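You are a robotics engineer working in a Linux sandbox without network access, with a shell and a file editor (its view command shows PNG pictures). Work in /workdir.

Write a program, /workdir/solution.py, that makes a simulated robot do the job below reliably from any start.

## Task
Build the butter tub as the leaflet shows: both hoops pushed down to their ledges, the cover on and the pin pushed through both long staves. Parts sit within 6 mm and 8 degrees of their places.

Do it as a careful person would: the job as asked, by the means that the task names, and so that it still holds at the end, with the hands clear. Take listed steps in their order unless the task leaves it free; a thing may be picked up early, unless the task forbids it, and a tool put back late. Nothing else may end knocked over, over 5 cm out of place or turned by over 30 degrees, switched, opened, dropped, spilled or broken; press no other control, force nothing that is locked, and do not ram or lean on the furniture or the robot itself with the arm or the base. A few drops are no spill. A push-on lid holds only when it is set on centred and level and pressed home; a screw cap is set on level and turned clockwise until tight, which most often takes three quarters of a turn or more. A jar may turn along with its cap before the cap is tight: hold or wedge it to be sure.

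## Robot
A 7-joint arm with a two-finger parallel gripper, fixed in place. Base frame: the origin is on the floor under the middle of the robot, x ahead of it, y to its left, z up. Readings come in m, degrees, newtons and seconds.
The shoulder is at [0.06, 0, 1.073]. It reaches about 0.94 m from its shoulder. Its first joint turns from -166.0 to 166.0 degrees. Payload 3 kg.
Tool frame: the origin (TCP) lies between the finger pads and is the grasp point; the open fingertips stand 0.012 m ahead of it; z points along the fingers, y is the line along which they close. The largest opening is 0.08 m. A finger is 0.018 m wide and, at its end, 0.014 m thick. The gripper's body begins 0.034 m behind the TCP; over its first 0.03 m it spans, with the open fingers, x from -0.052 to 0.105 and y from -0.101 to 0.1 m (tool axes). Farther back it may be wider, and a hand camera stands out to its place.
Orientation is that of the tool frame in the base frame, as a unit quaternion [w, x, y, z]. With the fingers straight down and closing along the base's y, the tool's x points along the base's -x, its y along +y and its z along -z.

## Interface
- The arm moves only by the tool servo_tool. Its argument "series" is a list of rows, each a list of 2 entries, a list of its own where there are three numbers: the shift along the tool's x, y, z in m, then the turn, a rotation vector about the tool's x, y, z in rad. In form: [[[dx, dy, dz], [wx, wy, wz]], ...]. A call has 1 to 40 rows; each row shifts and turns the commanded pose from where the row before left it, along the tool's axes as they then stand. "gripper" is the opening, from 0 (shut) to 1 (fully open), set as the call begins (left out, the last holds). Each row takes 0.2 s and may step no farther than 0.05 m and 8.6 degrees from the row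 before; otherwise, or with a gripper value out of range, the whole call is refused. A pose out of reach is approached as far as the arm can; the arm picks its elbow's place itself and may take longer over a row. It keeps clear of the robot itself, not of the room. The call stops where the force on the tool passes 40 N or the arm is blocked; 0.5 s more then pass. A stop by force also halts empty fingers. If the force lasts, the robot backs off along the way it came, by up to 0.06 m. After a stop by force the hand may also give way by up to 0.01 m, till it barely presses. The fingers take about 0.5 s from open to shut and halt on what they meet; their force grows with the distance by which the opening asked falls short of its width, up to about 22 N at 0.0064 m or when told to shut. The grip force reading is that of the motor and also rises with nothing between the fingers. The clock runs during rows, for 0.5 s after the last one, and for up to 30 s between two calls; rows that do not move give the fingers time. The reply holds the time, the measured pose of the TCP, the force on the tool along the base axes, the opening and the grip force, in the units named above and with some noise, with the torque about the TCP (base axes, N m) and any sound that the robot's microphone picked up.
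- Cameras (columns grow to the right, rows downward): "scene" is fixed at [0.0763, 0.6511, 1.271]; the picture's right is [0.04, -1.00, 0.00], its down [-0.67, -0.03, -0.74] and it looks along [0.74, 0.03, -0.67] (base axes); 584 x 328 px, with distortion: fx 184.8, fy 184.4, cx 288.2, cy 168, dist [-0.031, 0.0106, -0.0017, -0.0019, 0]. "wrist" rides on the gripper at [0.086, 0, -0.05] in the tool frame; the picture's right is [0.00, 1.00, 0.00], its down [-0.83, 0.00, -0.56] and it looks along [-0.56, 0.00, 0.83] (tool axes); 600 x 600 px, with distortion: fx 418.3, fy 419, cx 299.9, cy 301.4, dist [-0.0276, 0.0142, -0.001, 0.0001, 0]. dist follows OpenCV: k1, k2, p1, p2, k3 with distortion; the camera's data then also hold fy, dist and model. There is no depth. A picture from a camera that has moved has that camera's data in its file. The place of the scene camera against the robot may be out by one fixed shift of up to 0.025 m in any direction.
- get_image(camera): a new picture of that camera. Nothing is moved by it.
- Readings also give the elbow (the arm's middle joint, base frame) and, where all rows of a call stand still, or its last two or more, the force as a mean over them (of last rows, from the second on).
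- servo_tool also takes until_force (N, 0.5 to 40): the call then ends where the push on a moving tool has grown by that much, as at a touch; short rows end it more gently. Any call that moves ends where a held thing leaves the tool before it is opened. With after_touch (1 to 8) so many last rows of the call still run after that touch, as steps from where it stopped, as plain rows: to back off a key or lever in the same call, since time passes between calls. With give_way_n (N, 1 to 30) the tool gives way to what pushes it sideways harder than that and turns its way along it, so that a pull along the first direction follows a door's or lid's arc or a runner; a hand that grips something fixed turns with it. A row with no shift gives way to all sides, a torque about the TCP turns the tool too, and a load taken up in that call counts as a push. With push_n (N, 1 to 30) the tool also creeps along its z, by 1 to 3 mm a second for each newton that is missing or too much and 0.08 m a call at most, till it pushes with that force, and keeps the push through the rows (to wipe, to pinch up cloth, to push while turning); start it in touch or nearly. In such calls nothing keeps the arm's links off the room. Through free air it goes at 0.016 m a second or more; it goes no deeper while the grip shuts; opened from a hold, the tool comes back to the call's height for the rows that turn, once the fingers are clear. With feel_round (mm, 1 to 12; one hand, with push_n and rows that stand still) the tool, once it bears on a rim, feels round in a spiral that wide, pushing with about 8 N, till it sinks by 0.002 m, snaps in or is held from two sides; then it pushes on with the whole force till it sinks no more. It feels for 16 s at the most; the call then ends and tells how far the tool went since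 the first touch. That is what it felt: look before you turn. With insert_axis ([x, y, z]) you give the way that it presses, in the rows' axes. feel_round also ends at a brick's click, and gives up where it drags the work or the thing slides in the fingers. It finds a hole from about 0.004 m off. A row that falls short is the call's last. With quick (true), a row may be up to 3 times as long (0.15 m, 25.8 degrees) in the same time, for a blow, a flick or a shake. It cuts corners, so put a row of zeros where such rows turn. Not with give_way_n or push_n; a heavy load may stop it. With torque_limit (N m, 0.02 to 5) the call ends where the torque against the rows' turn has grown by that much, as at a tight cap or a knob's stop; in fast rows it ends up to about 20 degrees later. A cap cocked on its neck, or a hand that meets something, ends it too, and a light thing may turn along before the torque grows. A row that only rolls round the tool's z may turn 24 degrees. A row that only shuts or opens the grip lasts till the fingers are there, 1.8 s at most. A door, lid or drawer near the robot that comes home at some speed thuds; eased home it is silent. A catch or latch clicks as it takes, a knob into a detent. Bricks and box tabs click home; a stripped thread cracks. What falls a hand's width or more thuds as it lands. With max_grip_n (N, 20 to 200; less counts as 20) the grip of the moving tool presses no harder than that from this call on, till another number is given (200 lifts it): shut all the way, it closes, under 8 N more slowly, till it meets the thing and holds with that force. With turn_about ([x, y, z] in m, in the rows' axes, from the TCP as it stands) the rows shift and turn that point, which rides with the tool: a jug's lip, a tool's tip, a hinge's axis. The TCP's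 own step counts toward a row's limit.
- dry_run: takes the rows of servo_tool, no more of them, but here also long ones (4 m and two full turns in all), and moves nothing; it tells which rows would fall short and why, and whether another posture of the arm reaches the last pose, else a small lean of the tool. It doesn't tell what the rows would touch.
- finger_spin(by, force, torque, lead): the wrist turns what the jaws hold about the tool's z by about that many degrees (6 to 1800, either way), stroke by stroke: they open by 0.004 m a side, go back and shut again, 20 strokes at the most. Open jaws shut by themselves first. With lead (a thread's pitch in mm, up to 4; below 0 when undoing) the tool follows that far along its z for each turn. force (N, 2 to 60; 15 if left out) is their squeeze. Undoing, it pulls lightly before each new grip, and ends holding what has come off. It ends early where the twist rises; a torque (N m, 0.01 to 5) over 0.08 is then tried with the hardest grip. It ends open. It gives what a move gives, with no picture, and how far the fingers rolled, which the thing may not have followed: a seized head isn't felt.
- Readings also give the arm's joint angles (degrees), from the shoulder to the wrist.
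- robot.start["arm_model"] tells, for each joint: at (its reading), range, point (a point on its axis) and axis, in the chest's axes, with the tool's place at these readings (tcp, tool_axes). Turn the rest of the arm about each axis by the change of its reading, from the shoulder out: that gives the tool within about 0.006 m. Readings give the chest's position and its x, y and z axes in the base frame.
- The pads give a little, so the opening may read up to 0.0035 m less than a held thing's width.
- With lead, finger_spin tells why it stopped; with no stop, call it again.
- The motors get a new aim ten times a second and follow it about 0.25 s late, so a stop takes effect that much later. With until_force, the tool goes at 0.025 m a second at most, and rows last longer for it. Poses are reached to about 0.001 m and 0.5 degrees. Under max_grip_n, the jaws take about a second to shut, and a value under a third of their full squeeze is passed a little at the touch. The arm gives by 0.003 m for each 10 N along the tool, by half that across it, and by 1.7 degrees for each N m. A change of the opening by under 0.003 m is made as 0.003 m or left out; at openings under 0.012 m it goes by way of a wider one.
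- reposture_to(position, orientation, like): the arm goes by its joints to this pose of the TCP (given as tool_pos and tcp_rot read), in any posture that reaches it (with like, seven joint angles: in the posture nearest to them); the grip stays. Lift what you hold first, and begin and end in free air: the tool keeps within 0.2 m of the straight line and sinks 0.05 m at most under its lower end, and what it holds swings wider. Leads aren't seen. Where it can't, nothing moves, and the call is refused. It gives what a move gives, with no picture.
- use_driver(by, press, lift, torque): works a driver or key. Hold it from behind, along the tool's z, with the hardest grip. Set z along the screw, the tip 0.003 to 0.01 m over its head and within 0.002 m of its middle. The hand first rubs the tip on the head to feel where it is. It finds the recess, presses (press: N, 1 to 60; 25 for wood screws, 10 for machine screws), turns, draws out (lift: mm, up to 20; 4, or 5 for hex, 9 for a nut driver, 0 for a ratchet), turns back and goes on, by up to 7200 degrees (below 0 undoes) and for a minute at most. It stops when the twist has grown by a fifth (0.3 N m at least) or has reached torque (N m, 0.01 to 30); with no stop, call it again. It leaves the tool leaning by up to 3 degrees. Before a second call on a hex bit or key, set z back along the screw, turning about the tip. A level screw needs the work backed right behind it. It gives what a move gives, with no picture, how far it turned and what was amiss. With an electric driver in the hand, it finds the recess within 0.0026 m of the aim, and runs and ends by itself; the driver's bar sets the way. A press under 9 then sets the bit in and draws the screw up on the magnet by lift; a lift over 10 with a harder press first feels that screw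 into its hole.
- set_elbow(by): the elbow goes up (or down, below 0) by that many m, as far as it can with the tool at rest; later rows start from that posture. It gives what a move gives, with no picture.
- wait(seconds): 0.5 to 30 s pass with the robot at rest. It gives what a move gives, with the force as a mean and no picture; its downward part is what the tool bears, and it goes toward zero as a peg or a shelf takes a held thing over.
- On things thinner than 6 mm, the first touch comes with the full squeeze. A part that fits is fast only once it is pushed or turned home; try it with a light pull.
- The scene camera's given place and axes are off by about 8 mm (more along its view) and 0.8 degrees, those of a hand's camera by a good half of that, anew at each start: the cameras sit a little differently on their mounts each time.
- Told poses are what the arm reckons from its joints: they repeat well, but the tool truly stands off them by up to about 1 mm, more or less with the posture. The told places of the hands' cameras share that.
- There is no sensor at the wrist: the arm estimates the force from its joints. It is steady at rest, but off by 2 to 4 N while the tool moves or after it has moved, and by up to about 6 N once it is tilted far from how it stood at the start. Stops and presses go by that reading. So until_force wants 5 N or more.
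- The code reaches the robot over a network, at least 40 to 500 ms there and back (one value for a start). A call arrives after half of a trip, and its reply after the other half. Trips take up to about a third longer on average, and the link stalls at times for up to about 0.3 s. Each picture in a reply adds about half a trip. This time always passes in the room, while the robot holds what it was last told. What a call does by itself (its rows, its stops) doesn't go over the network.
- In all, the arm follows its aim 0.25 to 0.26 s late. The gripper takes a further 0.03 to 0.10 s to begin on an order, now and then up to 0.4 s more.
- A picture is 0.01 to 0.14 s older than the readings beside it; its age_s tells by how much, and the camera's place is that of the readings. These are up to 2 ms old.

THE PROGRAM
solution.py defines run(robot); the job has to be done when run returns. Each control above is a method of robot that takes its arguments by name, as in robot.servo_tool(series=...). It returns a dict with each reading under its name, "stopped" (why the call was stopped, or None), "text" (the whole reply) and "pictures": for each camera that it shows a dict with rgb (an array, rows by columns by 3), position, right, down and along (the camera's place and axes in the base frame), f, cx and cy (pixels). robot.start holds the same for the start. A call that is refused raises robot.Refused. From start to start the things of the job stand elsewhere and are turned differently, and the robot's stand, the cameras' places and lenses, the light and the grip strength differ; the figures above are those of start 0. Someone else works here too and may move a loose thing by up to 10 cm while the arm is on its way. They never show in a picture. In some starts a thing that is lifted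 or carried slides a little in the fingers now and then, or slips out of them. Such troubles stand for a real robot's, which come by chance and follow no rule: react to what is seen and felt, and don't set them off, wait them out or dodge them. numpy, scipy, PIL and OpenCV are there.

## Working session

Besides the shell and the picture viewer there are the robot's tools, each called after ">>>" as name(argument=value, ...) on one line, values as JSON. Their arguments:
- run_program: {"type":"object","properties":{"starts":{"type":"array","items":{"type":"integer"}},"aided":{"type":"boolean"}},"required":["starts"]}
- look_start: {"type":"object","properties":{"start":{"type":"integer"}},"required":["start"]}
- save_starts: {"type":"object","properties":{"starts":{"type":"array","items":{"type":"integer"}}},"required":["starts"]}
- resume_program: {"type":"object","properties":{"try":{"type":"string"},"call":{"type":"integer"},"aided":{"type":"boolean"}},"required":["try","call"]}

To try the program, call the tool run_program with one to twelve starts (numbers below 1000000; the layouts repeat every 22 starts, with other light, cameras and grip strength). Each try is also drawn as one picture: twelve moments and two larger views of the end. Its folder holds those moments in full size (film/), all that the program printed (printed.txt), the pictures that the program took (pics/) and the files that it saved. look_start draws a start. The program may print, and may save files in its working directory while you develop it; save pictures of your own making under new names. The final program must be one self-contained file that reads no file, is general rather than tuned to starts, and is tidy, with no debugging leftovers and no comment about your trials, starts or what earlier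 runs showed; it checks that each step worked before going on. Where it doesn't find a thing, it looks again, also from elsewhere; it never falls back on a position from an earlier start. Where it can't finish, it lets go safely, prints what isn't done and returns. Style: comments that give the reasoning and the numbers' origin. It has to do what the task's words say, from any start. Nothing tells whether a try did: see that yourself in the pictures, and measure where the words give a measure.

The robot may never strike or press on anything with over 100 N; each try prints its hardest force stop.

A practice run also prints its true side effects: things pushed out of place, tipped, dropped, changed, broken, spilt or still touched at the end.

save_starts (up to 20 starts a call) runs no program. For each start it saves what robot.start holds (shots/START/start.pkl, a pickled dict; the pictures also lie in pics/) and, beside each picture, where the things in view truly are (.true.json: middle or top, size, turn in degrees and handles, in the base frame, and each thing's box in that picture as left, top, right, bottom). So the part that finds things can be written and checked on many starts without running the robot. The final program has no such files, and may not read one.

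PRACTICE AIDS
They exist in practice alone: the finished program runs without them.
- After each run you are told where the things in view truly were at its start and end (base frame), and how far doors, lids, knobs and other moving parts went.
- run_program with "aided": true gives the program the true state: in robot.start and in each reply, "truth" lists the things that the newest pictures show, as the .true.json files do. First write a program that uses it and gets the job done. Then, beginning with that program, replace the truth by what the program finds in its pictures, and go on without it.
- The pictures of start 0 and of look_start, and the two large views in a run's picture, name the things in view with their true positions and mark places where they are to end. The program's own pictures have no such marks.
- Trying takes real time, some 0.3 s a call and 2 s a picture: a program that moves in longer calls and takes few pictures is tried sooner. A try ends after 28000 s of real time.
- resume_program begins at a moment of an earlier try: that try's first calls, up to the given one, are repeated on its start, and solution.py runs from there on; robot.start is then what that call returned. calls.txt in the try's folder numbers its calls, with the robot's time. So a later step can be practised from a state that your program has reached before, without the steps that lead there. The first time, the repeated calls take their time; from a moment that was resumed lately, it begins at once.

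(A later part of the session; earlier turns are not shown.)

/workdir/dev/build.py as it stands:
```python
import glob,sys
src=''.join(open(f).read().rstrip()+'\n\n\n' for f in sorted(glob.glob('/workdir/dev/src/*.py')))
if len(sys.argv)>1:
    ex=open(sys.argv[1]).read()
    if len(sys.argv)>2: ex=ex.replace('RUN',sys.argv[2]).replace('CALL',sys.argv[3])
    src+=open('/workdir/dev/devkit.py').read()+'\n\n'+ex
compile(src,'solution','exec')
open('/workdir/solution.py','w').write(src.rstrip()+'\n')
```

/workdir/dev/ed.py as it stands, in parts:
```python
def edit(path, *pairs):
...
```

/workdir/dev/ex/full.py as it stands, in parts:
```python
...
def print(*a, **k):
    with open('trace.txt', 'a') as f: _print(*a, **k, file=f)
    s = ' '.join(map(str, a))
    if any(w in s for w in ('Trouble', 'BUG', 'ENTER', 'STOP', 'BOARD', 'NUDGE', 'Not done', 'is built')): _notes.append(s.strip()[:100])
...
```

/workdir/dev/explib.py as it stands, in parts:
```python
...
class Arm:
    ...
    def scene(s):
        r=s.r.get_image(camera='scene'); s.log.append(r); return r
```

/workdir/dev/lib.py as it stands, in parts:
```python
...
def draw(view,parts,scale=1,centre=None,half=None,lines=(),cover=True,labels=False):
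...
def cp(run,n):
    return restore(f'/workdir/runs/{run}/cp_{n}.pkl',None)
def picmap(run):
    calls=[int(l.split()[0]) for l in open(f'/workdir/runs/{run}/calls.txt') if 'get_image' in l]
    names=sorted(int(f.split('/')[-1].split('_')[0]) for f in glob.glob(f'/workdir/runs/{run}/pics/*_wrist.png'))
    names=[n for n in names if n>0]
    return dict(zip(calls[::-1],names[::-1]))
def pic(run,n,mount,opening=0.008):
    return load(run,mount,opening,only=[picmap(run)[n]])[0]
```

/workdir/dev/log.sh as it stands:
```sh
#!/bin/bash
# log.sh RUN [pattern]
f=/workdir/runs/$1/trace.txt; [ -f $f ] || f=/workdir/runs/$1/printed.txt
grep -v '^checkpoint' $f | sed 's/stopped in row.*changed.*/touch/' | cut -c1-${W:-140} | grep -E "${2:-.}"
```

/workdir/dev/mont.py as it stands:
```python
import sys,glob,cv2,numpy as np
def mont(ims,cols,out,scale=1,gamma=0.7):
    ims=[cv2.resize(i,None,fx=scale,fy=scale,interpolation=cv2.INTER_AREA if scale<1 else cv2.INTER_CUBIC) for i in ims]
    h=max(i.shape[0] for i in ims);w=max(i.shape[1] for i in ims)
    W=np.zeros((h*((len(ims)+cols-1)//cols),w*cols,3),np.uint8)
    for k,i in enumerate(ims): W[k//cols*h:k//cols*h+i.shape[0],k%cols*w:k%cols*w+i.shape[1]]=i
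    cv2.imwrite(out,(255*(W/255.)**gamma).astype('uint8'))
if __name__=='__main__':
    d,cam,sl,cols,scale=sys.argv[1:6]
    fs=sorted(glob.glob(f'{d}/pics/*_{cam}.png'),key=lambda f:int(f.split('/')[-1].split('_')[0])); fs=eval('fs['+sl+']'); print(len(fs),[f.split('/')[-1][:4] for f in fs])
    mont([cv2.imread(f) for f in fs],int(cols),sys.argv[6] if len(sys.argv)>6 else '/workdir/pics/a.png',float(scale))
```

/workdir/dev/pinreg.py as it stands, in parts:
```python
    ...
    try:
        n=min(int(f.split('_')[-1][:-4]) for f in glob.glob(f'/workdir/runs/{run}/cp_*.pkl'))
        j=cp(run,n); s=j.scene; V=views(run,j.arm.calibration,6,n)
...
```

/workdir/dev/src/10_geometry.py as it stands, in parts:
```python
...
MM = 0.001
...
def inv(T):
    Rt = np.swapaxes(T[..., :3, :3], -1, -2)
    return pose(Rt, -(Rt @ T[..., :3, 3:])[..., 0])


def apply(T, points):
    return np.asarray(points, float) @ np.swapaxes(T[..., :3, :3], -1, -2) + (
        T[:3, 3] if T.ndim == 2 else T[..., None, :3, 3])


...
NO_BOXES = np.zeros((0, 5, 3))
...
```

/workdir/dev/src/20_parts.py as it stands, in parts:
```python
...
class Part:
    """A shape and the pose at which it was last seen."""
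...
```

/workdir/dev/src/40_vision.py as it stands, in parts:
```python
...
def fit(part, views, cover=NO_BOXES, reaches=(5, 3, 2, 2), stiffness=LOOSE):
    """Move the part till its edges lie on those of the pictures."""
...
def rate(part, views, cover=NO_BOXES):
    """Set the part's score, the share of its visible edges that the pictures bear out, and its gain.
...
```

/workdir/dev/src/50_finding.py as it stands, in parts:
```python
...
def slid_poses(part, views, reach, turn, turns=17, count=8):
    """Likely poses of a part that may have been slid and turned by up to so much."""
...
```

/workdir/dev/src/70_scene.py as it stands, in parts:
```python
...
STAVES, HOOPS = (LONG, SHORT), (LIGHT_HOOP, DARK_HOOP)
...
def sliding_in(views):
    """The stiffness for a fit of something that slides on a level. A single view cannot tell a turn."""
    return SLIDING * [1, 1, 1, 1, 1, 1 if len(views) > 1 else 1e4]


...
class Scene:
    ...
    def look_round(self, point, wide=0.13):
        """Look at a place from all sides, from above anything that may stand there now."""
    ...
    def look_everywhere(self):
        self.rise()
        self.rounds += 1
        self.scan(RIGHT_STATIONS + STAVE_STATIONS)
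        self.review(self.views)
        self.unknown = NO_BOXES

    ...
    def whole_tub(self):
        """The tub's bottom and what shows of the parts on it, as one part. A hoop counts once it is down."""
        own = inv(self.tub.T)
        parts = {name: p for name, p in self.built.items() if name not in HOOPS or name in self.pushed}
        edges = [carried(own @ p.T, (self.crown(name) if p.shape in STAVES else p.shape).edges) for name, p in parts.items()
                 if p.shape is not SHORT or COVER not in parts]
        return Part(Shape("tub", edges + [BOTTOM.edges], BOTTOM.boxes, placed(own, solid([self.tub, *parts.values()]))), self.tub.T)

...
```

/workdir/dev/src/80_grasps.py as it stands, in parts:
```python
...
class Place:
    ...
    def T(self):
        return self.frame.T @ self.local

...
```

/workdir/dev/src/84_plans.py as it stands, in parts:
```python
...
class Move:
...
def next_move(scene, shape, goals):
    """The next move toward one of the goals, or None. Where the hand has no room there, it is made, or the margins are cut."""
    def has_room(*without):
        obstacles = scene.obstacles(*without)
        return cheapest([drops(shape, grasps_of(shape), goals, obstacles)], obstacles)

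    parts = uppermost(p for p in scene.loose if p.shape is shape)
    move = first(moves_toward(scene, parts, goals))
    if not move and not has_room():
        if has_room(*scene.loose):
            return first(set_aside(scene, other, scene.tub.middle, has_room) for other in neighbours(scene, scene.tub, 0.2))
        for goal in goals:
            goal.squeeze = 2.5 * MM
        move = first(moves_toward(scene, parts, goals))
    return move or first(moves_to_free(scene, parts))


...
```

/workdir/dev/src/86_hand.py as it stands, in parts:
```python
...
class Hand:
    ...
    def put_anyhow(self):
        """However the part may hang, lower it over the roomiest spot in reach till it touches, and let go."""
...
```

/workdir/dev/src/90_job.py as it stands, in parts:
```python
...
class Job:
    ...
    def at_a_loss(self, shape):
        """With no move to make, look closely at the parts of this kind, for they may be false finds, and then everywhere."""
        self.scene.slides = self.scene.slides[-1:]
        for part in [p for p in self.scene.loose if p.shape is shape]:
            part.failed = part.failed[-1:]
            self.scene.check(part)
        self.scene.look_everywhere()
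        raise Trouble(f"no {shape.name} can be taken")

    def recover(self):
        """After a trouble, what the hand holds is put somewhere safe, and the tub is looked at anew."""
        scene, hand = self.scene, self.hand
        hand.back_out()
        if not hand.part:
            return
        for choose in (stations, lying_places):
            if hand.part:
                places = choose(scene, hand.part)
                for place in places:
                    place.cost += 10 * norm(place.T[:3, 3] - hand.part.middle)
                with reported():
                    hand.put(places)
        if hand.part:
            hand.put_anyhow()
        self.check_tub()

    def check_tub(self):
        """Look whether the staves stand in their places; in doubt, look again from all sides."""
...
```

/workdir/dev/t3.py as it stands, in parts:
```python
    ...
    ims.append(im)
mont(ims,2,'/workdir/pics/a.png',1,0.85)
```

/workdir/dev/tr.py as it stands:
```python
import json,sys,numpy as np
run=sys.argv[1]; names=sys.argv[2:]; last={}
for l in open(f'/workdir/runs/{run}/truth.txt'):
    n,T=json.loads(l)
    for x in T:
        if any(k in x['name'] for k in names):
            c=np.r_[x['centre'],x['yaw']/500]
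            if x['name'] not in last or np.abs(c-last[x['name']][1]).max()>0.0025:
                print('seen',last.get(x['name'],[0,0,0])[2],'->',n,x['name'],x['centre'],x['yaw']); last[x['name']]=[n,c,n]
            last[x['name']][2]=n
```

```bash
cd /workdir/dev; W=200 ./log.sh 049_start299 | sed -n '/^\[9[7-9][0-9] /,$p' | head -90; python tr.py 049_start299 bottom
```

```text
[973 t1741 c131] MOVE pin (-14,-160,16) up [-0.99  0.14 -0.  ] -> pin (5,-1,163) c0.2
   update pin True s0.78 2 [-0.4 -0.3  0.3] [-0.  -0.1 -1.4]
  take w20 at [ -4.   0. 163.] way [ 0.79  0.   -0.62] down -0.79 
   glance [ 0.1  0.2 -0. ]
   held s0.63   [992 t1772 c132] in hand gap 18.6 True [0.6 0.2 0.5] [0.1 0.2 0. ]
   held s0.74   [997 t1779 c132] in hand gap 18.6 True [ 1.3 -0.3 -0.4] [-0.1 -0.6  0. ]
   tub True s0.79 [-0.1 -0.  -0. ] [-0. -0.  0.]
   held s0.77   [1000 t1783 c132] in hand gap 18.6 True [0.2 0.7 0.2] [ 0.1 -0.1 -0. ]
   tub True s0.72 [0.2 0.2 0. ] [-0. -0.  0.]
   held s0.73   [1003 t1787 c132] in hand gap 18.6 True [ 0.1 -0.1 -0.5] [-0.  -0.1  0. ]
   tub True s0.69 [-0.2  0.2 -0. ] [-0. -0.  0.]
   held s0.73   [1006 t1792 c133] in hand gap 18.6 True [ 0.1 -0.6  0.2] [-0.1 -0.1  0. ]
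   tub True s0.63 [ 0.2 -0.2  0. ] [-0. -0. -0.]
   tub True s0.52 [0.1 0.2 0. ] [-0.  0.  0.]
   tub True s0.33 [-0.6 -0.4 -0. ] [-0. -0.  0.]
   tub False s0.20 [0. 0. 0.] [0. 0. 0.]
[1016 t1814 c133] Trouble: the tub has moved
   held s0.74   [1019 t1818 c134] in hand gap 18.6 True [1.9 0.8 1.1] [ 0.1 -0.8 -0. ]
   held s0.79   [1022 t1822 c134] in hand gap 18.6 True [ 0.   0.4 -0. ] [0.  0.1 0. ]
   feel short 3.8 F [-1.7  3.3  1.5] touch
   tub True s0.38 [0.8 0.1 0. ] [-0.   0.  -0.1]
   tub True s0.50 [ 0.1  0.  -0. ] [-0.  0. -0.]
  TUB doubt [] 0:0.53(-2.0,0.5) 1:0.77(-2.0,-0.3) 2:0.77(-2.2,-0.1) 3:0.64(-2.1,-0.0) 4:0.72(-2.0,0.3) 5:0.65(-2.8,0.6) 6:0.41(-1.6,-0.6) 7:0.77(-1.9,-0.1) 8:0.58(-1.8,0.1) 9:0.71(-1.8,0.1)
   update cover True s0.54 3 [ 0.  -0.2 -0.1] [ 0.2 -0.1 -0.3]
   tub True s0.39 [-0.3 -0.2  0. ] [ 0.   0.  -0.3]
   tub True s0.34 [-0.2 -0.   0. ] [-0.  0.  0.]
  TUB doubt [] 0:0.64(-2.0,0.4) 1:0.77(-2.0,-0.3) 2:0.77(-2.2,-0.1) 3:0.64(-2.1,-0.0) 4:0.72(-2.0,0.3) 5:0.68(-3.3,0.6) 6:0.41(-1.6,-0.6) 7:0.77(-1.9,-0.1) 8:0.58(-1.8,0.1) 9:0.71(-1.8,0.1)
[1043 t1855 c136] MOVE pin (166,-25,8) up [-1.    0.    0.03] -> pin (5,-1,164) c0.6
   update pin True s0.84 2 [ 0.1  0.1 -0.4] [-0.   0.1  4.4]
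  take w20 at [ -7.   0. 165.] way [ 0.79  0.   -0.62] down -0.81 
   glance [ 0.1 -0.  -0. ]
   held s0.81   [1062 t1886 c136] in hand gap 18.6 True [0.4 0.1 0.5] [-0.  0. -0.]
   held s0.83   [1065 t1890 c136] in hand gap 18.6 True [ 9.3 -0.9  0.3] [-0.1 -3.2  0. ]
   held s0.84   [1068 t1893 c136] in hand gap 18.6 True [-0.1 -0.1  0.1] [-0. -0.  0.]
   tub False s0.48 [0. 0. 0.] [0. 0. 0.]
[1068 t1893 c137] Trouble: the tub is not where it was
   held s0.88   [1071 t1898 c137] in hand gap 18.6 True [-0.2  0.5 -0.7] [ 0.  -0.6 -0. ]
   feel short 4.7 F [-1.6  4.7  2.5] touch
   tub True s0.38 [0.5 0.2 0. ] [-0.  0. -0.]
   tub True s0.49 [ 0.1 -0.  -0. ] [-0.  0.  0.]
  TUB doubt [] 0:0.65(-1.6,0.3) 1:0.77(-2.0,-0.3) 2:0.77(-2.2,-0.1) 3:0.64(-2.1,-0.0) 4:0.72(-2.0,0.3) 5:0.60(-3.2,0.8) 6:0.41(-1.6,-0.6) 7:0.77(-1.9,-0.1) 8:0.58(-1.8,0.1) 9:0.71(-1.8,0.1)
   update cover True s0.60 3 [-0.2 -0.  -0.1] [-0.3  0.3  0.4]
   tub True s0.37 [-0.7 -0.2  0. ] [-0.  -0.  -0.1]
   tub True s0.36 [-0.1 -0.   0. ] [0. 0. 0.]
  TUB doubt [] 0:0.72(-1.8,0.4) 1:0.77(-2.0,-0.3) 2:0.77(-2.2,-0.1) 3:0.64(-2.1,-0.0) 4:0.72(-2.0,0.3) 5:0.72(-3.2,0.8) 6:0.41(-1.6,-0.6) 7:0.77(-1.9,-0.1) 8:0.58(-1.8,0.1) 9:0.71(-1.8,0.1)
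[1092 t1933 c139] MOVE pin (215,-125,8) up [-1.   -0.    0.04] -> pin (5,-1,163) c0.5
   update pin True s0.87 2 [ 0.6  0.3 -0.3] [-0.   0.1  2.4]
  take w20 at [ -7.   0. 165.] way [ 0.79  0.   -0.62] down -0.81 
   glance [ 0.  -0.1  0. ]
   held s0.81   [1110 t1962 c139] in hand gap 18.6 True [-0.6 -0.9  0.6] [-0.6  0.2 -0. ]
   held s0.82   [1113 t1966 c139] in hand gap 18.6 True [ 1.8 -0.5 -0.3] [-0.1 -0.6  0. ]
   tub True s0.47 [0.5 0.3 0. ] [-0.  0. -0.]
   held s0.83   [1116 t1971 c139] in hand gap 18.6 True [-0.6  0.4  0.2] [0.1 0.2 0. ]
   tub True s0.42 [ 0.1 -0.2  0. ] [-0.  0. -0.]
   held s0.82   [1119 t1974 c139] in hand gap 18.6 True [ 0.3 -0.3  0.1] [ 0. -0. -0.]
   tub True s0.55 [ 1.1 -0.2  0. ] [ 0.  0. -0.]
   held s0.79   [1122 t1980 c140] in hand gap 18.6 True [ 0.5  0.2 -0. ] [ 0.  -0.4 -0. ]
   tub True s0.44 [-0.3  0.2 -0. ] [ 0.  0. -0.]
   feel short 2.1 F [-1.4  2.9  0.9] None
   tub True s0.37 [0.2 0.  0. ] [-0.  0. -0.]
   tub True s0.33 [-0.5  0.3 -0. ] [-0.  0.  0.]
   tub True s0.35 [-1.7 -0.2 -0. ] [-0.  0.  0.]
   tub True s0.41 [-0.9 -0.2 -0. ] [-0. -0.  0.]
   tub True s0.40 [ 0.4 -0.1  0. ] [ 0.  -0.   0.4]
   tub True s0.46 [-0. -0. -0.] [ 0.  -0.  -0.1]
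  TUB doubt [] 0:0.61(-1.9,0.4) 1:0.77(-2.0,-0.3) 2:0.77(-2.2,-0.1) 3:0.64(-2.1,-0.0) 4:0.72(-2.0,0.3) 5:0.53(-2.4,0.7) 6:0.41(-1.6,-0.6) 7:0.77(-1.9,-0.1) 8:0.58(-1.8,0.1) 9:0.71(-1.8,0.1)
   update cover True s0.51 3 [ 0.3 -0.1  0.3] [ 0.   0.1 -0.8]
   update pin True s0.67 3 [ 1.8  1.1 -0.3] [ 0.5 -0.  13.7]
The tub is built.
seen 0 -> 2 tub bottom [0.29, -0.488, 0.744] -135.0
```

```bash
cd /workdir/dev; W=200 ./log.sh 049_start282 | sed -n '/^\[6[7-9][0-9] /,/^\[83[0-9] /p' | head -60; echo; W=200 ./log.sh 049_start301 | sed -n '/^\[29[0-9] /,/^\[42[0-9] /p' | head -60
```

```text
[671 t1030 c115] MOVE short stave (-216,60,17) up [0.99 0.08 0.07] -> slide 22 (-103,83,7) cinf
   update short stave True s0.64 2 [-0.  -0.3  0. ] [1.  0.2 0.2]
   glance [0.  0.1 0.3]
   update short stave True s0.85 2 [ 5.4  1.1 -4.8] [ 1.6  4.7 -1.2]
[697 t1074 c117] MOVE short stave (-98,84,17) up [1.   0.02 0.08] -> None (-210,-135,63) c2.6
   update short stave True s0.85 2 [ 0. -0.  0.] [-0. -0. -0.]
  take w40 at [ 8.  0. 85.] way [-0.79  0.   -0.62] down -0.84 
   glance [-0.2 -0.2  0.4]
   held s0.85   [710 t1090 c118] in hand gap 39.1 True [ 9.6  2.1 -2.4] [ 1.4 -8.1  1.4]
[710 t1090 c118] Trouble: held as it is, the short stave cannot be put there
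[710 t1090 c118] Trouble: held as it is, the short stave cannot be put there
   held s0.84   [715 t1100 c119] in hand gap 39.1 True [-0.2 -1.1  0.7] [-0.1  0.  -0.1]
   feel short 5.5 F [ 1.4 -1.9  0.5] touch
   tub True s0.61 [0.5 0.3 0. ] [-0.  0.  0.]
   tub True s0.64 [0. 0. 0.] [-0.  0. -0.]
  TUB doubt [] 0:0.66(-0.6,0.2) 1:0.72(-1.1,-0.0) 2:0.84(-0.5,0.2) 3:0.58(-0.8,-0.1) 4:0.43(-1.1,0.1) 5:0.80(-0.5,0.7) 6:0.75(-1.5,0.6)
[727 t1118 c121] MOVE short stave (115,-175,7) up [ 1. -0. -0.] -> None (-155,-135,63) c2.8
   update short stave True s0.87 2 [-0.  -0.1 -0.5] [-0.   0.2 -0. ]
  take w40 at [16.  0. 70.] way [-0.94  0.   -0.34] down -0.94 
   glance [-0.1 -0.1  0. ]
   held s0.80   [745 t1143 c122] in hand gap 39.1 True [0.5 0.2 0.1] [0.1 0.  0.1]
   held s0.79   [750 t1151 c122] in hand gap 39.1 True [ 0.1  0.5 -0.5] [ 0.1 -0.2 -0. ]
[753 t1159 c123] MOVE short stave (-155,-135,63) up [ 0. -0.  1.] -> 9 (52,-39,67) c1.5
   update short stave True s0.71 2 [-0.   0.2 -0. ] [ 0.   0.3 -0.3]
  take w8 at [  4.  -4. 121.] way [ 0.    0.1  -0.99] down -0.99 
   glance [ 0.1 -0.   0. ]
   held s0.62   [770 t1180 c124] in hand gap 7.1 True [-0.7 -0.4 -1.5] [0.6 0.2 1.1]
   held s0.70   [773 t1186 c124] in hand gap 7.1 True [-0.6  0.5  1.6] [-0.5  0.2 -0.2]
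   tub True s0.68 [-0.4 -0.4 -0. ] [ 0. -0. -0.]
   feel short 4.5 F [ 0.4 -0.3  0.4] touch
   tub True s0.59 [0.2 0.1 0. ] [ 0. -0.  0.]
   tub True s0.65 [-0.  0.  0.] [-0.  0. -0.]
  TUB doubt [] 0:0.71(-0.8,-0.6) 1:0.73(-1.4,-0.4) 2:0.75(-0.6,-0.1) 3:0.56(-1.0,-0.1) 4:0.33(-6.8,0.5) 5:0.64(-0.3,0.3) 6:0.74(-1.3,0.0) 9:0.85(-1.2,-1.1)
  STRAIGHTEN 4 [ 2.1  0.3 -0.5] [-0.  -4.7 -0.8]
[793 t1223 c126] MOVE short stave (-212,102,6) up [-0.99 -0.08 -0.07] -> None (-155,-135,63) c3.7
   update short stave False s0.71 2 [0. 0. 0.] [ 0.  0. -0.]
   update short stave True s0.83 5 [0.2 0.1 0.1] [-0.   0.3  1.4]
   update short stave False s0.71 6 [0. 0. 0.] [ 0.  0. -0.]
[825 t1260 c129] SEARCH 7 missing {} strays 0 UNSEEN [] UNTRUE []
[825 t1260 c129] Trouble: the short stave was not where it had been seen
[825 t1260 c134] MOVE short stave (-114,126,3) up [-0.99  0.05  0.1 ] -> slide 0 (-136,116,3) cinf
   update short stave True s0.83 2 [ 0.1  0.1 -0.4] [ 0.1  0.1 -0.9]
   glance [-0.1 -0.1  0.1]
   feel short 6.4 F [0.5 0.9 1.3] touch
   feel short 3.8 F [ 4.4 -1.2  9.1] None
   update short stave True s0.81 2 [ 0.5 10.3 -0.1] [ 1.1 -0.6 -1.1]
[849 t1302 c139] MOVE short stave (-128,120,3) up [-0.99  0.03  0.11] -> None (215,-150,6) c4.3
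   update short stave True s0.81 2 [ 0. -0. -0.] [-0.  0. -0.]
  take w42 at [-0.  0. 26.] way [ 0.94  0.   -0.34] down -0.97 shallow
   glance [-0.1  0.   0.2]
   held s0.87   [861 t1322 c140] in hand gap 40.5 True [-0.3 -0.1  1.7] [-0.3  0.4 -0.8]
   held s0.93   [866 t1330 c140] in hand gap 40.5 True [ 0.2 -0.4 -0.3] [ 0.1 -0.   0.1]
   feel short 2.7 F [ 1.3 -0.6  0.9] touch
[869 t1338 c141] MOVE short stave (216,-150,6) up [-1.   -0.01 -0.09] -> None (-155,-135,63) c3.0
   update short stave True s0.76 2 [ 0.9  1.3 -1.4] [ 0.2 -1.  -3.7]
  take w40 at [-4. -1. 71.] way [ 0.94  0.07 -0.34] down -0.91 shallow
   glance [-0.1  0.1  0.3]
   held s0.88   [888 t1362 c142] in hand gap 38.8 True [ 0.4 -0.9  0.2] [-0.3 -0.1  0.1]
   held s0.71   [894 t1371 c143] in hand gap 38.8 True [-0.7  0.4  0.1] [-0.1  0.3 -0. ]
[897 t1379 c144] MOVE short stave (-155,-135,62) up [-0.01 -0.    1.  ] -> 7 (-19,-60,67) c0.7

[295 t421 c78] MOVE short stave (-412,-146,25) up [ 0.87 -0.    0.5 ] -> None (-155,-135,63) c2.3
   update short stave True s0.92 2 [ 0.2  0.4 -0.4] [ 0.  -0.3  0.2]
  take w38 at [ 11.   0. 114.] way [-0.69  0.   -0.72] down -0.96 
   glance [ 0.1  0.2 -0.2]
   held s0.89   [312 t444 c79] in hand gap 37.4 True [-0.1  0.6 -0.3] [ 0.7  0.2 -0.3]
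   held s0.85   [318 t454 c79] in hand gap 36.4 True [-0.9  1.4 -0.2] [ -0.3   0.8 -11.6]
[318 t454 c79] Trouble: held as it is, the short stave cannot be put there
   held s0.53   [323 t460 c80] in hand gap 36.4 True [ 0.8 -0.  -0. ] [ 0.  -0.4 -0.3]
   tub True s0.69 [-0.  -0.2 -0. ] [ 0.  -0.   0.1]
   tub True s0.69 [ 0.  0. -0.] [-0. -0. -0.]
  TUB doubt [] 5:0.74(-0.9,0.1)
[335 t479 c83] MOVE short stave (-370,-111,26) up [-1.    0.09 -0.02] -> None (315,25,6) c4.4
   update short stave True s0.80 2 [ 1.   1.3 -0.1] [-0.3 -0.8 -9. ]
[341 t490 c83] Trouble: seen closely, the short stave cannot be taken as planned
[341 t490 c85] MOVE short stave (-436,-93,5) up [-0.99 -0.08 -0.14] -> None (-155,-135,63) c2.6
   update short stave True s0.88 2 [-0.9 -0.1  0.6] [-0.3  1.5 -0.1]
  take w40 at [-4.  0. 94.] way [ 0.79  0.   -0.62] down -0.67 shallow
   glance [ 0.  -0.2  0.2]
   held s0.78   [358 t512 c85] in hand gap 38.8 True [-0.6 -0.1 -0.7] [ 0.4 -0.1  0.2]
   held s0.85   [364 t521 c86] in hand gap 38.8 True [-0.8 -0.2  0.6] [-0.   0.1 -0.2]
   feel short 0.8 F [0.4 2.  1.1] touch
[367 t528 c88] MOVE short stave (-370,-111,26) up [-1.   -0.07 -0.  ] -> None (-265,5,63) c4.0
   update short stave True s0.87 2 [21.3  6.8 -3.8] [  6.3 -20.2  -0.1]
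[374 t540 c88] Trouble: seen closely, the short stave cannot be taken as planned
[374 t540 c90] MOVE long stave (-440,80,2) up [-0.98 -0.19  0.04] -> slide 0 (-431,71,2) cinf
   update long stave True s0.86 2 [ 0.8 -0.6 -2.4] [-1.  -0.4  4.2]
   glance [ 0.   0.3 -0.3]
   feel short 7.2 F [-1.8  1.   0.5] touch
   feel short 5.9 F [-3.2  6.1  7.8] None
   update long stave True s0.86 2 [-0.3  3.9 -3.8] [-1.6 -0.5 -2.2]
[394 t572 c94] MOVE long stave (-438,73,1) up [-0.97 -0.23  0.04] -> slide 0 (-447,65,1) cinf
   update long stave True s0.86 2 [-0. -0.  0.] [-0.  0. -0.]
   glance [ 0.2  0.  -0.1]
   feel short 7.6 F [-1.8  1.2  0. ] touch
   feel short 2.3 F [0.7 0.  3.6] None
   update long stave True s0.83 2 [ 0.1  8.5 -1. ] [ 3.2  0.3 14.3]
[409 t599 c97] MOVE long stave (-451,68,-1) up [-1.    0.02  0.04] -> None (290,-50,5) c4.6
   update long stave True s0.82 2 [-0. -0.  0.] [-0.  0. -0.]
  take w40 at [-4.  0. 74.] way [0.98 0.   0.21] down -0.97 shallow
   glance [-0.3 -0.3  0.7]
   held s0.80   [420 t615 c97] in hand gap 38.8 True [-0.5 -0.3  0.2] [ 0.   0.1 -0.5]
   held s0.72   [425 t622 c98] in hand gap 38.8 True [ 0.7 -0.6 -1. ] [-0.1 -0.2 -0.1]
   feel short 2.5 F [-1.2  0.6  2.3] touch
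[428 t630 c100] MOVE long stave (290,-50,5) up [-1.   -0.   -0.05] -> None (-375,5,90) c2.9
```

```bash
cd /workdir/dev; grep get_image ../runs/049_start299/calls.txt | awk '$1>990 && $1<1140 {printf "%s ",$1}'; cat > t4.py <<'EOF'
from lib import *
run='049_start299'
m=picmap(run)
ims=[]
for n,cs in ((973,(1006,1009,1012,1015)),(1043,(1068,)),(1092,(1113,))):
    j=cp(run,n); s=j.scene
    for c in cs:
        c=min(m,key=lambda k:abs(k-c)); v=pic(run,c,j.arm.calibration,0.0186)
        im=draw(v,[s.whole_tub()],1); cv2.putText(im,str(c),(5,25),0,0.8,(0,0,255),2); ims.append(im)
mont(ims,3,'/workdir/pics/a.png',1,1)
EOF
python t4.py
```

```text
992 997 1000 1003 1006 1009 1012 1015 1019 1022 1028 1031 1034 1037 1040 1043 1048 1051 1055 1062 1065 1068 1071 1077 1080 1083 1086 1089 1092 1096 1099 1103 1110 1113 1116 1119 1122 1125 1128 1131 1134 1139 Traceback (most recent call last):
  File "/workdir/dev/t4.py", line 6, in <module>
    j=cp(run,n); s=j.scene
  File "/workdir/dev/lib.py", line 84, in cp
    return restore(f'/workdir/runs/{run}/cp_{n}.pkl',None)
  File "devkit", line 46, in restore
    def compare(staves,T,verbose=True):
                     ^^^^^^^^^^^^^^^^
FileNotFoundError: [Errno 2] No such file or directory: '/workdir/runs/049_start299/cp_973.pkl'
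```

View /workdir/pics/a.png

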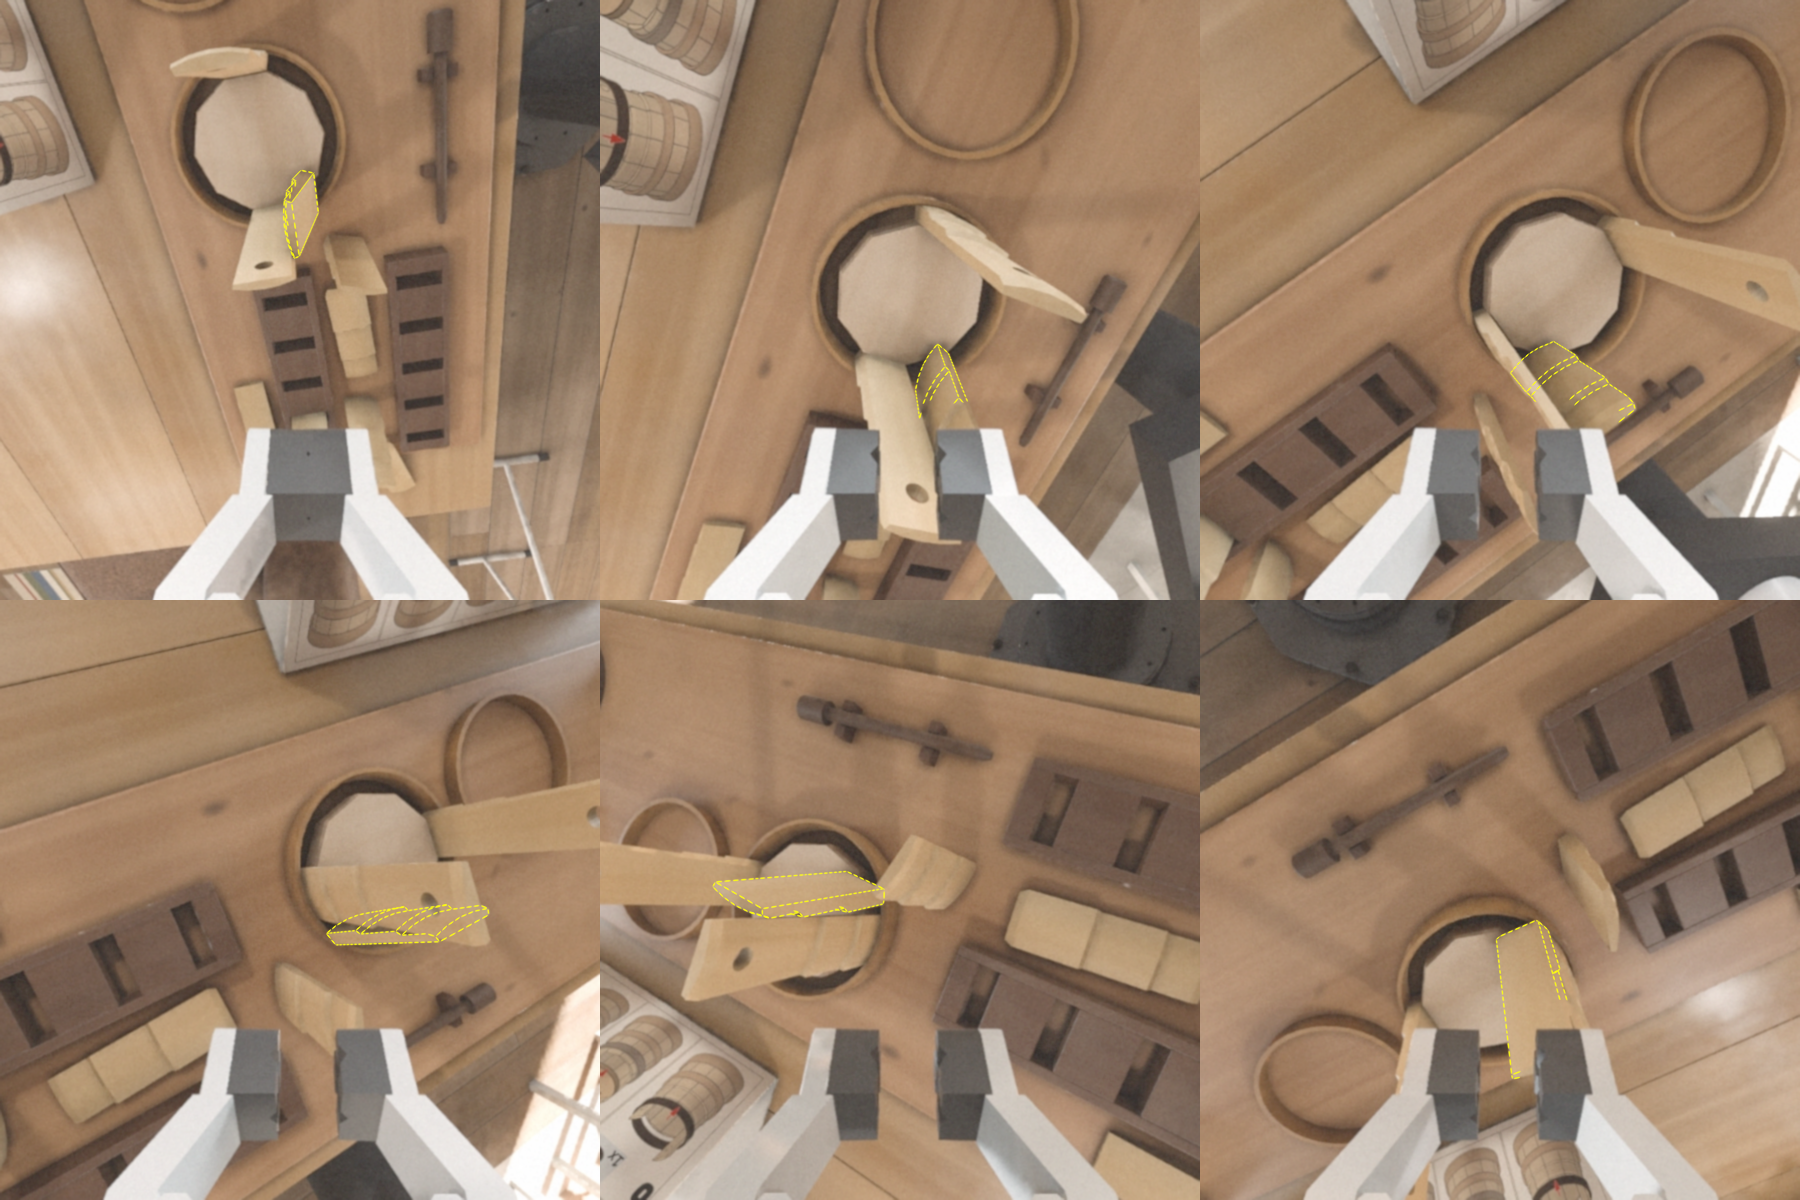

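```bash
cd /workdir/dev; ls ../runs/049_start299/cp_* | sed 's/.*cp_//;s/.pkl//' | sort -n | tail -6 | tr '\n' ' '; cat > t4.py <<'EOF'
from lib import *
run='049_start299'
m=picmap(run); cps=sorted(int(f.split('_')[-1][:-4]) for f in glob.glob(f'/workdir/runs/{run}/cp_*.pkl'))
ims=[]
for c in (1006,1009,1012,1015,1068,1113):
    j=cp(run,max(n for n in cps if n<c)); s=j.scene
    v=pic(run,c,j.arm.calibration,0.0186)
    im=draw(v,[s.whole_tub()],1); cv2.putText(im,str(c),(5,25),0,0.8,(0,0,255),2); ims.append(im)
mont(ims,3,'/workdir/pics/a.png',1,1)
EOF
python t4.py
```

```text
888 914 960 1034 1083 1145 
```

View /workdir/pics/a.png

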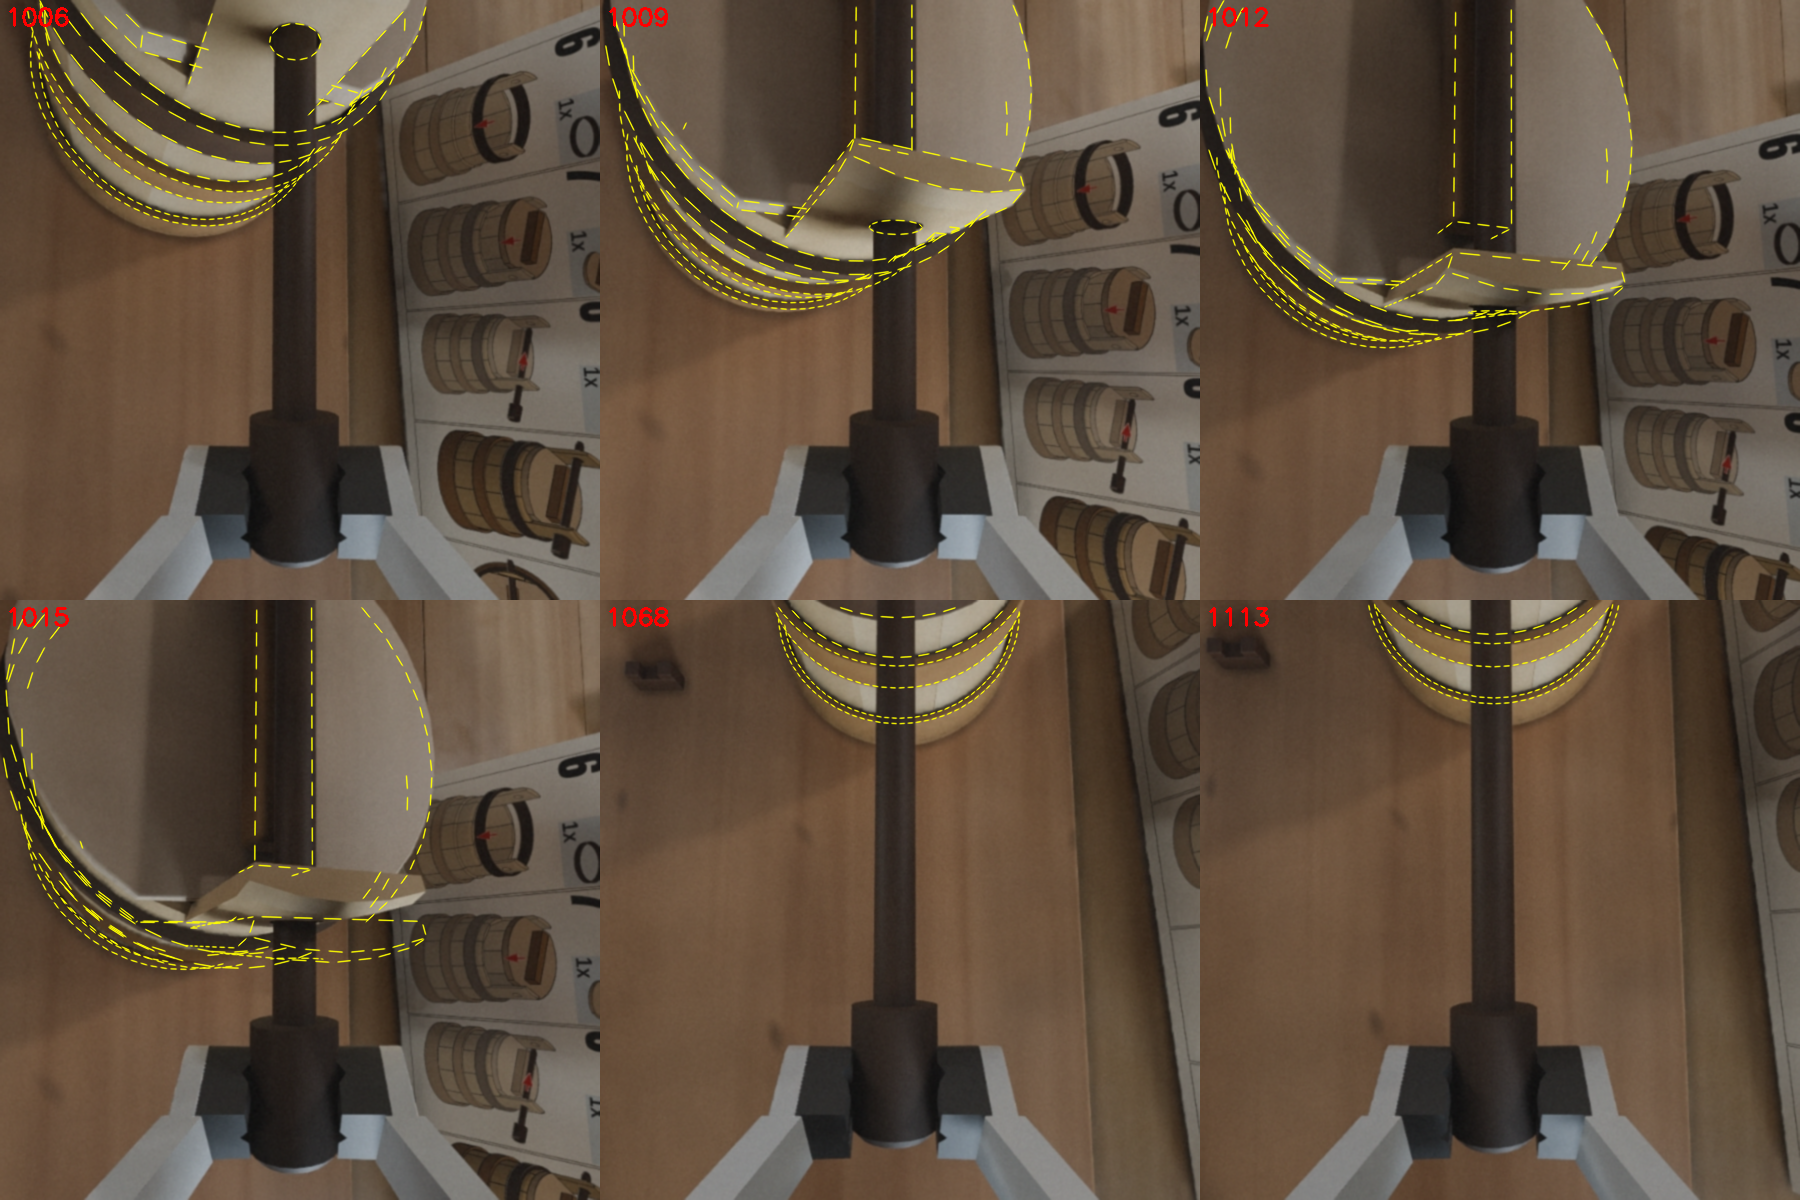

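```bash
cd /workdir/dev; cat > t4.py <<'EOF'
from lib import *
run='049_start299'
m=picmap(run); cps=sorted(int(f.split('_')[-1][:-4]) for f in glob.glob(f'/workdir/runs/{run}/cp_*.pkl'))
for c in (997,1068,1113,1116):
    j=cp(run,max(n for n in cps if n<c)); s=j.scene
    v=pic(run,c,j.arm.calibration,0.0186); whole=s.whole_tub(); V=[v]
    at=lambda T: rate(fit(Part(whole.shape, T), V, NO_BOXES, (5, 4, 3, 2, 2), sliding_in(V)), V, NO_BOXES)
    out=[at(whole.T)]+[at(T) for T in slid_poses(whole,V,0.03,0)]
    print(c,[(round(p.score,2),round(p.shown),(apply(inv(whole.T),p.T[:3,3])*1e3).round(1)[:2].tolist()) for p in out])
    if c==1068: cv2.imwrite('/workdir/pics/a.png',np.hstack([draw(v,[p],3,centre=apply(s.tub.T,(0.07,0,0.04)),half=130) for p in (out[0],max(out,key=lambda p:p.score))]))
EOF
python t4.py; grep -h "tub False" ../runs/04[3-9]_*/trace.txt | sort | uniq -c | sort -k4 | head -30
```

```text
997 [(np.float64(0.62), 1118, [-0.2, -0.3]), (np.float64(0.63), 1118, [-0.2, -0.3]), (np.float64(0.24), 1615, [16.7, -4.9])]
1068 [(np.float64(0.45), 1595, [0.5, -0.2]), (np.float64(0.44), 1595, [0.5, -0.2]), (np.float64(0.24), 2110, [16.3, -0.6])]
1113 [(np.float64(0.44), 1352, [0.1, 0.1]), (np.float64(0.44), 1352, [0.1, 0.1]), (np.float64(0.2), 1248, [-3.8, -4.6])]
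1116 [(np.float64(0.53), 1971, [0.0, -0.1]), (np.float64(0.53), 1971, [0.0, -0.1]), (np.float64(0.23), 2537, [13.8, 0.6])]
      1    tub False s0.10 [0. 0. 0.] [0. 0. 0.]
      1    tub False s0.12 [0. 0. 0.] [0. 0. 0.]
      1    tub False s0.20 [0. 0. 0.] [0. 0. 0.]
      1    tub False s0.23 [0. 0. 0.] [0. 0. 0.]
      1    tub False s0.29 [0. 0. 0.] [0. 0. 0.]
      1    tub False s0.48 [0. 0. 0.] [0. 0. 0.]
      1    tub False s0.52 [0. 0. 0.] [0. 0. 0.]
      1    tub False s0.58 [0. 0. 0.] [0. 0. 0.]
      1    tub False s0.61 [0. 0. 0.] [0. 0. 0.]
```

```bash
cd /workdir/dev; cat > e1.py <<'EOF'
from ed import edit
edit('src/84_plans.py',
('''            goal.squeeze = 2.5 * MM
        move = first''','''            goal.squeeze = 2.5 * MM
        if not has_room():
            return None
        move = first'''))
edit('src/90_job.py',
('''        self.scene.look_everywhere()
''','''        self.scene.look_everywhere()
        self.scene.look_round(self.scene.tub.middle)
'''),
('''        if hand.part:
            hand.put_anyhow()
        self.check_tub()
''','''        if hand.part:
            hand.put_anyhow()
        if any(map(scene.missing, STAVES)):     # what was in the way may be a lost stave
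            scene.look_round(scene.tub.middle)
        self.check_tub()
'''))
EOF
python e1.py; grep -n "squeeze" src/80_grasps.py; tail -25 /tmp/pinreg.txt; cat reg.py | head -40
```

```text
55:    They have to reach past those corners, since the bevels squeeze out of the grip.
174:    def __init__(self, T, grasps, k, way, laden, cost, squeeze):
176:        self.link_room = LINK_ROOM - 2 * squeeze
197:def holds(T, grasps, play, laden, obstacles, squeeze=0.0):
200:    Once a part is in the hand there is no choice of grasp, and the hand may squeeze by more closely.
202:    tools, hands = T @ grasps.T, grown(grasps.hands(play), -squeeze)
219:        found += [Hold(T, grasps, k, STAND_OFF * way[k], laden, 0.9 * np.exp(-r / (1.3 * MM)), squeeze)
256:    squeeze: float = 0.0        # by how much the hand's margins are cut
268:def drops(shape, grasps, places, obstacles, squeeze=0.0):
272:        for T in alike(shape, shifted(place.T, place.lying * squeeze * UP)):
273:            for hold in holds(T, grasps, RELEASE, place.entry, obstacles, max(squeeze, place.squeeze)):
038_start12 12s OK  [ 114. -116.    8.] good [0.62, 0.62] bad [(0.43, 207), (0.37, 217), (0.37, 116)]
038_start13 13s OK  [ -13. -160.   17.] good [0.6, 0.49] bad [(0.39, 454)]
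038_start14 12s OK  [ -13. -160.   17.] good [0.75, 0.75] bad []
038_start15 13s OK  [ -14. -159.   17.] good [0.67, 0.57] bad [(0.38, 32), (0.37, 100)]
038_start16 13s OK  [ -13. -160.   17.] good [0.74, 0.74] bad [(0.38, 383), (0.38, 291), (0.37, 372)]
038_start17 12s OK  [  52. -136.    8.] good [0.65, 0.65] bad []
040_start15 12s OK  [ -14. -159.   17.] good [0.7, 0.55] bad [(0.36, 101)]
040_start16 13s OK  [ -13. -160.   17.] good [0.73, 0.59] bad [(0.37, 291), (0.36, 369)]
040_start18 12s OK  [  59. -118.    8.] good [0.56] bad [(0.56, 8), (0.55, 5), (0.43, 13)]
040_start19 12s OK  [ -13. -160.   18.] good [0.67] bad []
040_start20 13s OK  [ -14. -160.   17.] good [0.67, 0.56] bad [(0.39, 332)]
040_start21 34s OK  [ -13. -160.   17.] good [0.54, 0.52] bad [(0.42, 428), (0.42, 374), (0.39, 324)]
041_start0 11s OK  [-156.  128.    3.] good [0.58, 0.58] bad [(0.38, 348)]
041_start18 9s FAIL [  59. -118.    8.] good [0.57] bad [(0.59, 7), (0.45, 173), (0.41, 10)]
041_start201 11s OK  [ -13. -161.   17.] good [0.78, 0.67] bad [(0.4, 31), (0.38, 101)]
041_start214 13s OK  [ -14. -161.   17.] good [0.74, 0.74] bad [(0.43, 30), (0.39, 455), (0.36, 454)]
041_start230 14s OK  [ 144. -144.    8.] good [0.9, 0.9] bad []
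041_start7 20s OK  [ 111. -143.    9.] good [0.74, 0.6] bad [(0.48, 8)]
Traceback (most recent call last):
  File "/workdir/dev/pinreg.py", line 11, in <module>
    P=find_pins(V,[p for p in s.parts() if p.shape is not PIN],s.board)
  File "/workdir/dev/src/50_finding.py", line 476, in find_pins
    """What may be the pin, on the table, on the board, on its rests or leaning on something; the likeliest first."""
                   ^^^^^^^
AttributeError: 'NoneType' object has no attribute 'T'
from t2 import *
for r in (sys.argv[1:] or SCANS):
    sc=mk(r); sc.loose=[]; V,_,_=scan(r); t=time.time(); sc.search(V)
    print(r,'%.0fs'%(time.time()-t),{k.name:sc.missing(k) for k in KIT if sc.missing(k)},len(sc.strays))
    compare([p for p in sc.loose if p.shape in STAVES],truth(r))
```

```bash
cd /workdir/dev; cat ex/res.py; sed -i 's/^STEPS *=.*/STEPS = 4/' ex/res.py; python build.py ex/res.py 049_start284 612
```

```text
def run(robot):
    robot = Counted(robot, CALL); trace(robot)
    job = restore('/workdir/runs/RUN/cp_CALL.pkl', robot); scene = job.scene
    scene.views = []; job.arm.aim = np.eye(4); job.arm.note(robot.start)
    n = [0]; rec = Job.recover
    def limited(j):
        n[0] += 1; rec(j)
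        if n[0] > int(os.environ.get('STEPS', 3)): raise KeyboardInterrupt
    Job.recover = limited
    try: job.build()
    except KeyboardInterrupt: pass
    job.hand.withdraw()
    print([w for w, _ in job.steps_left()])
    print([(x['name'], x['centre'], x['tilt']) for x in robot.last.get('truth', []) if 'stave' not in x['name']])
```

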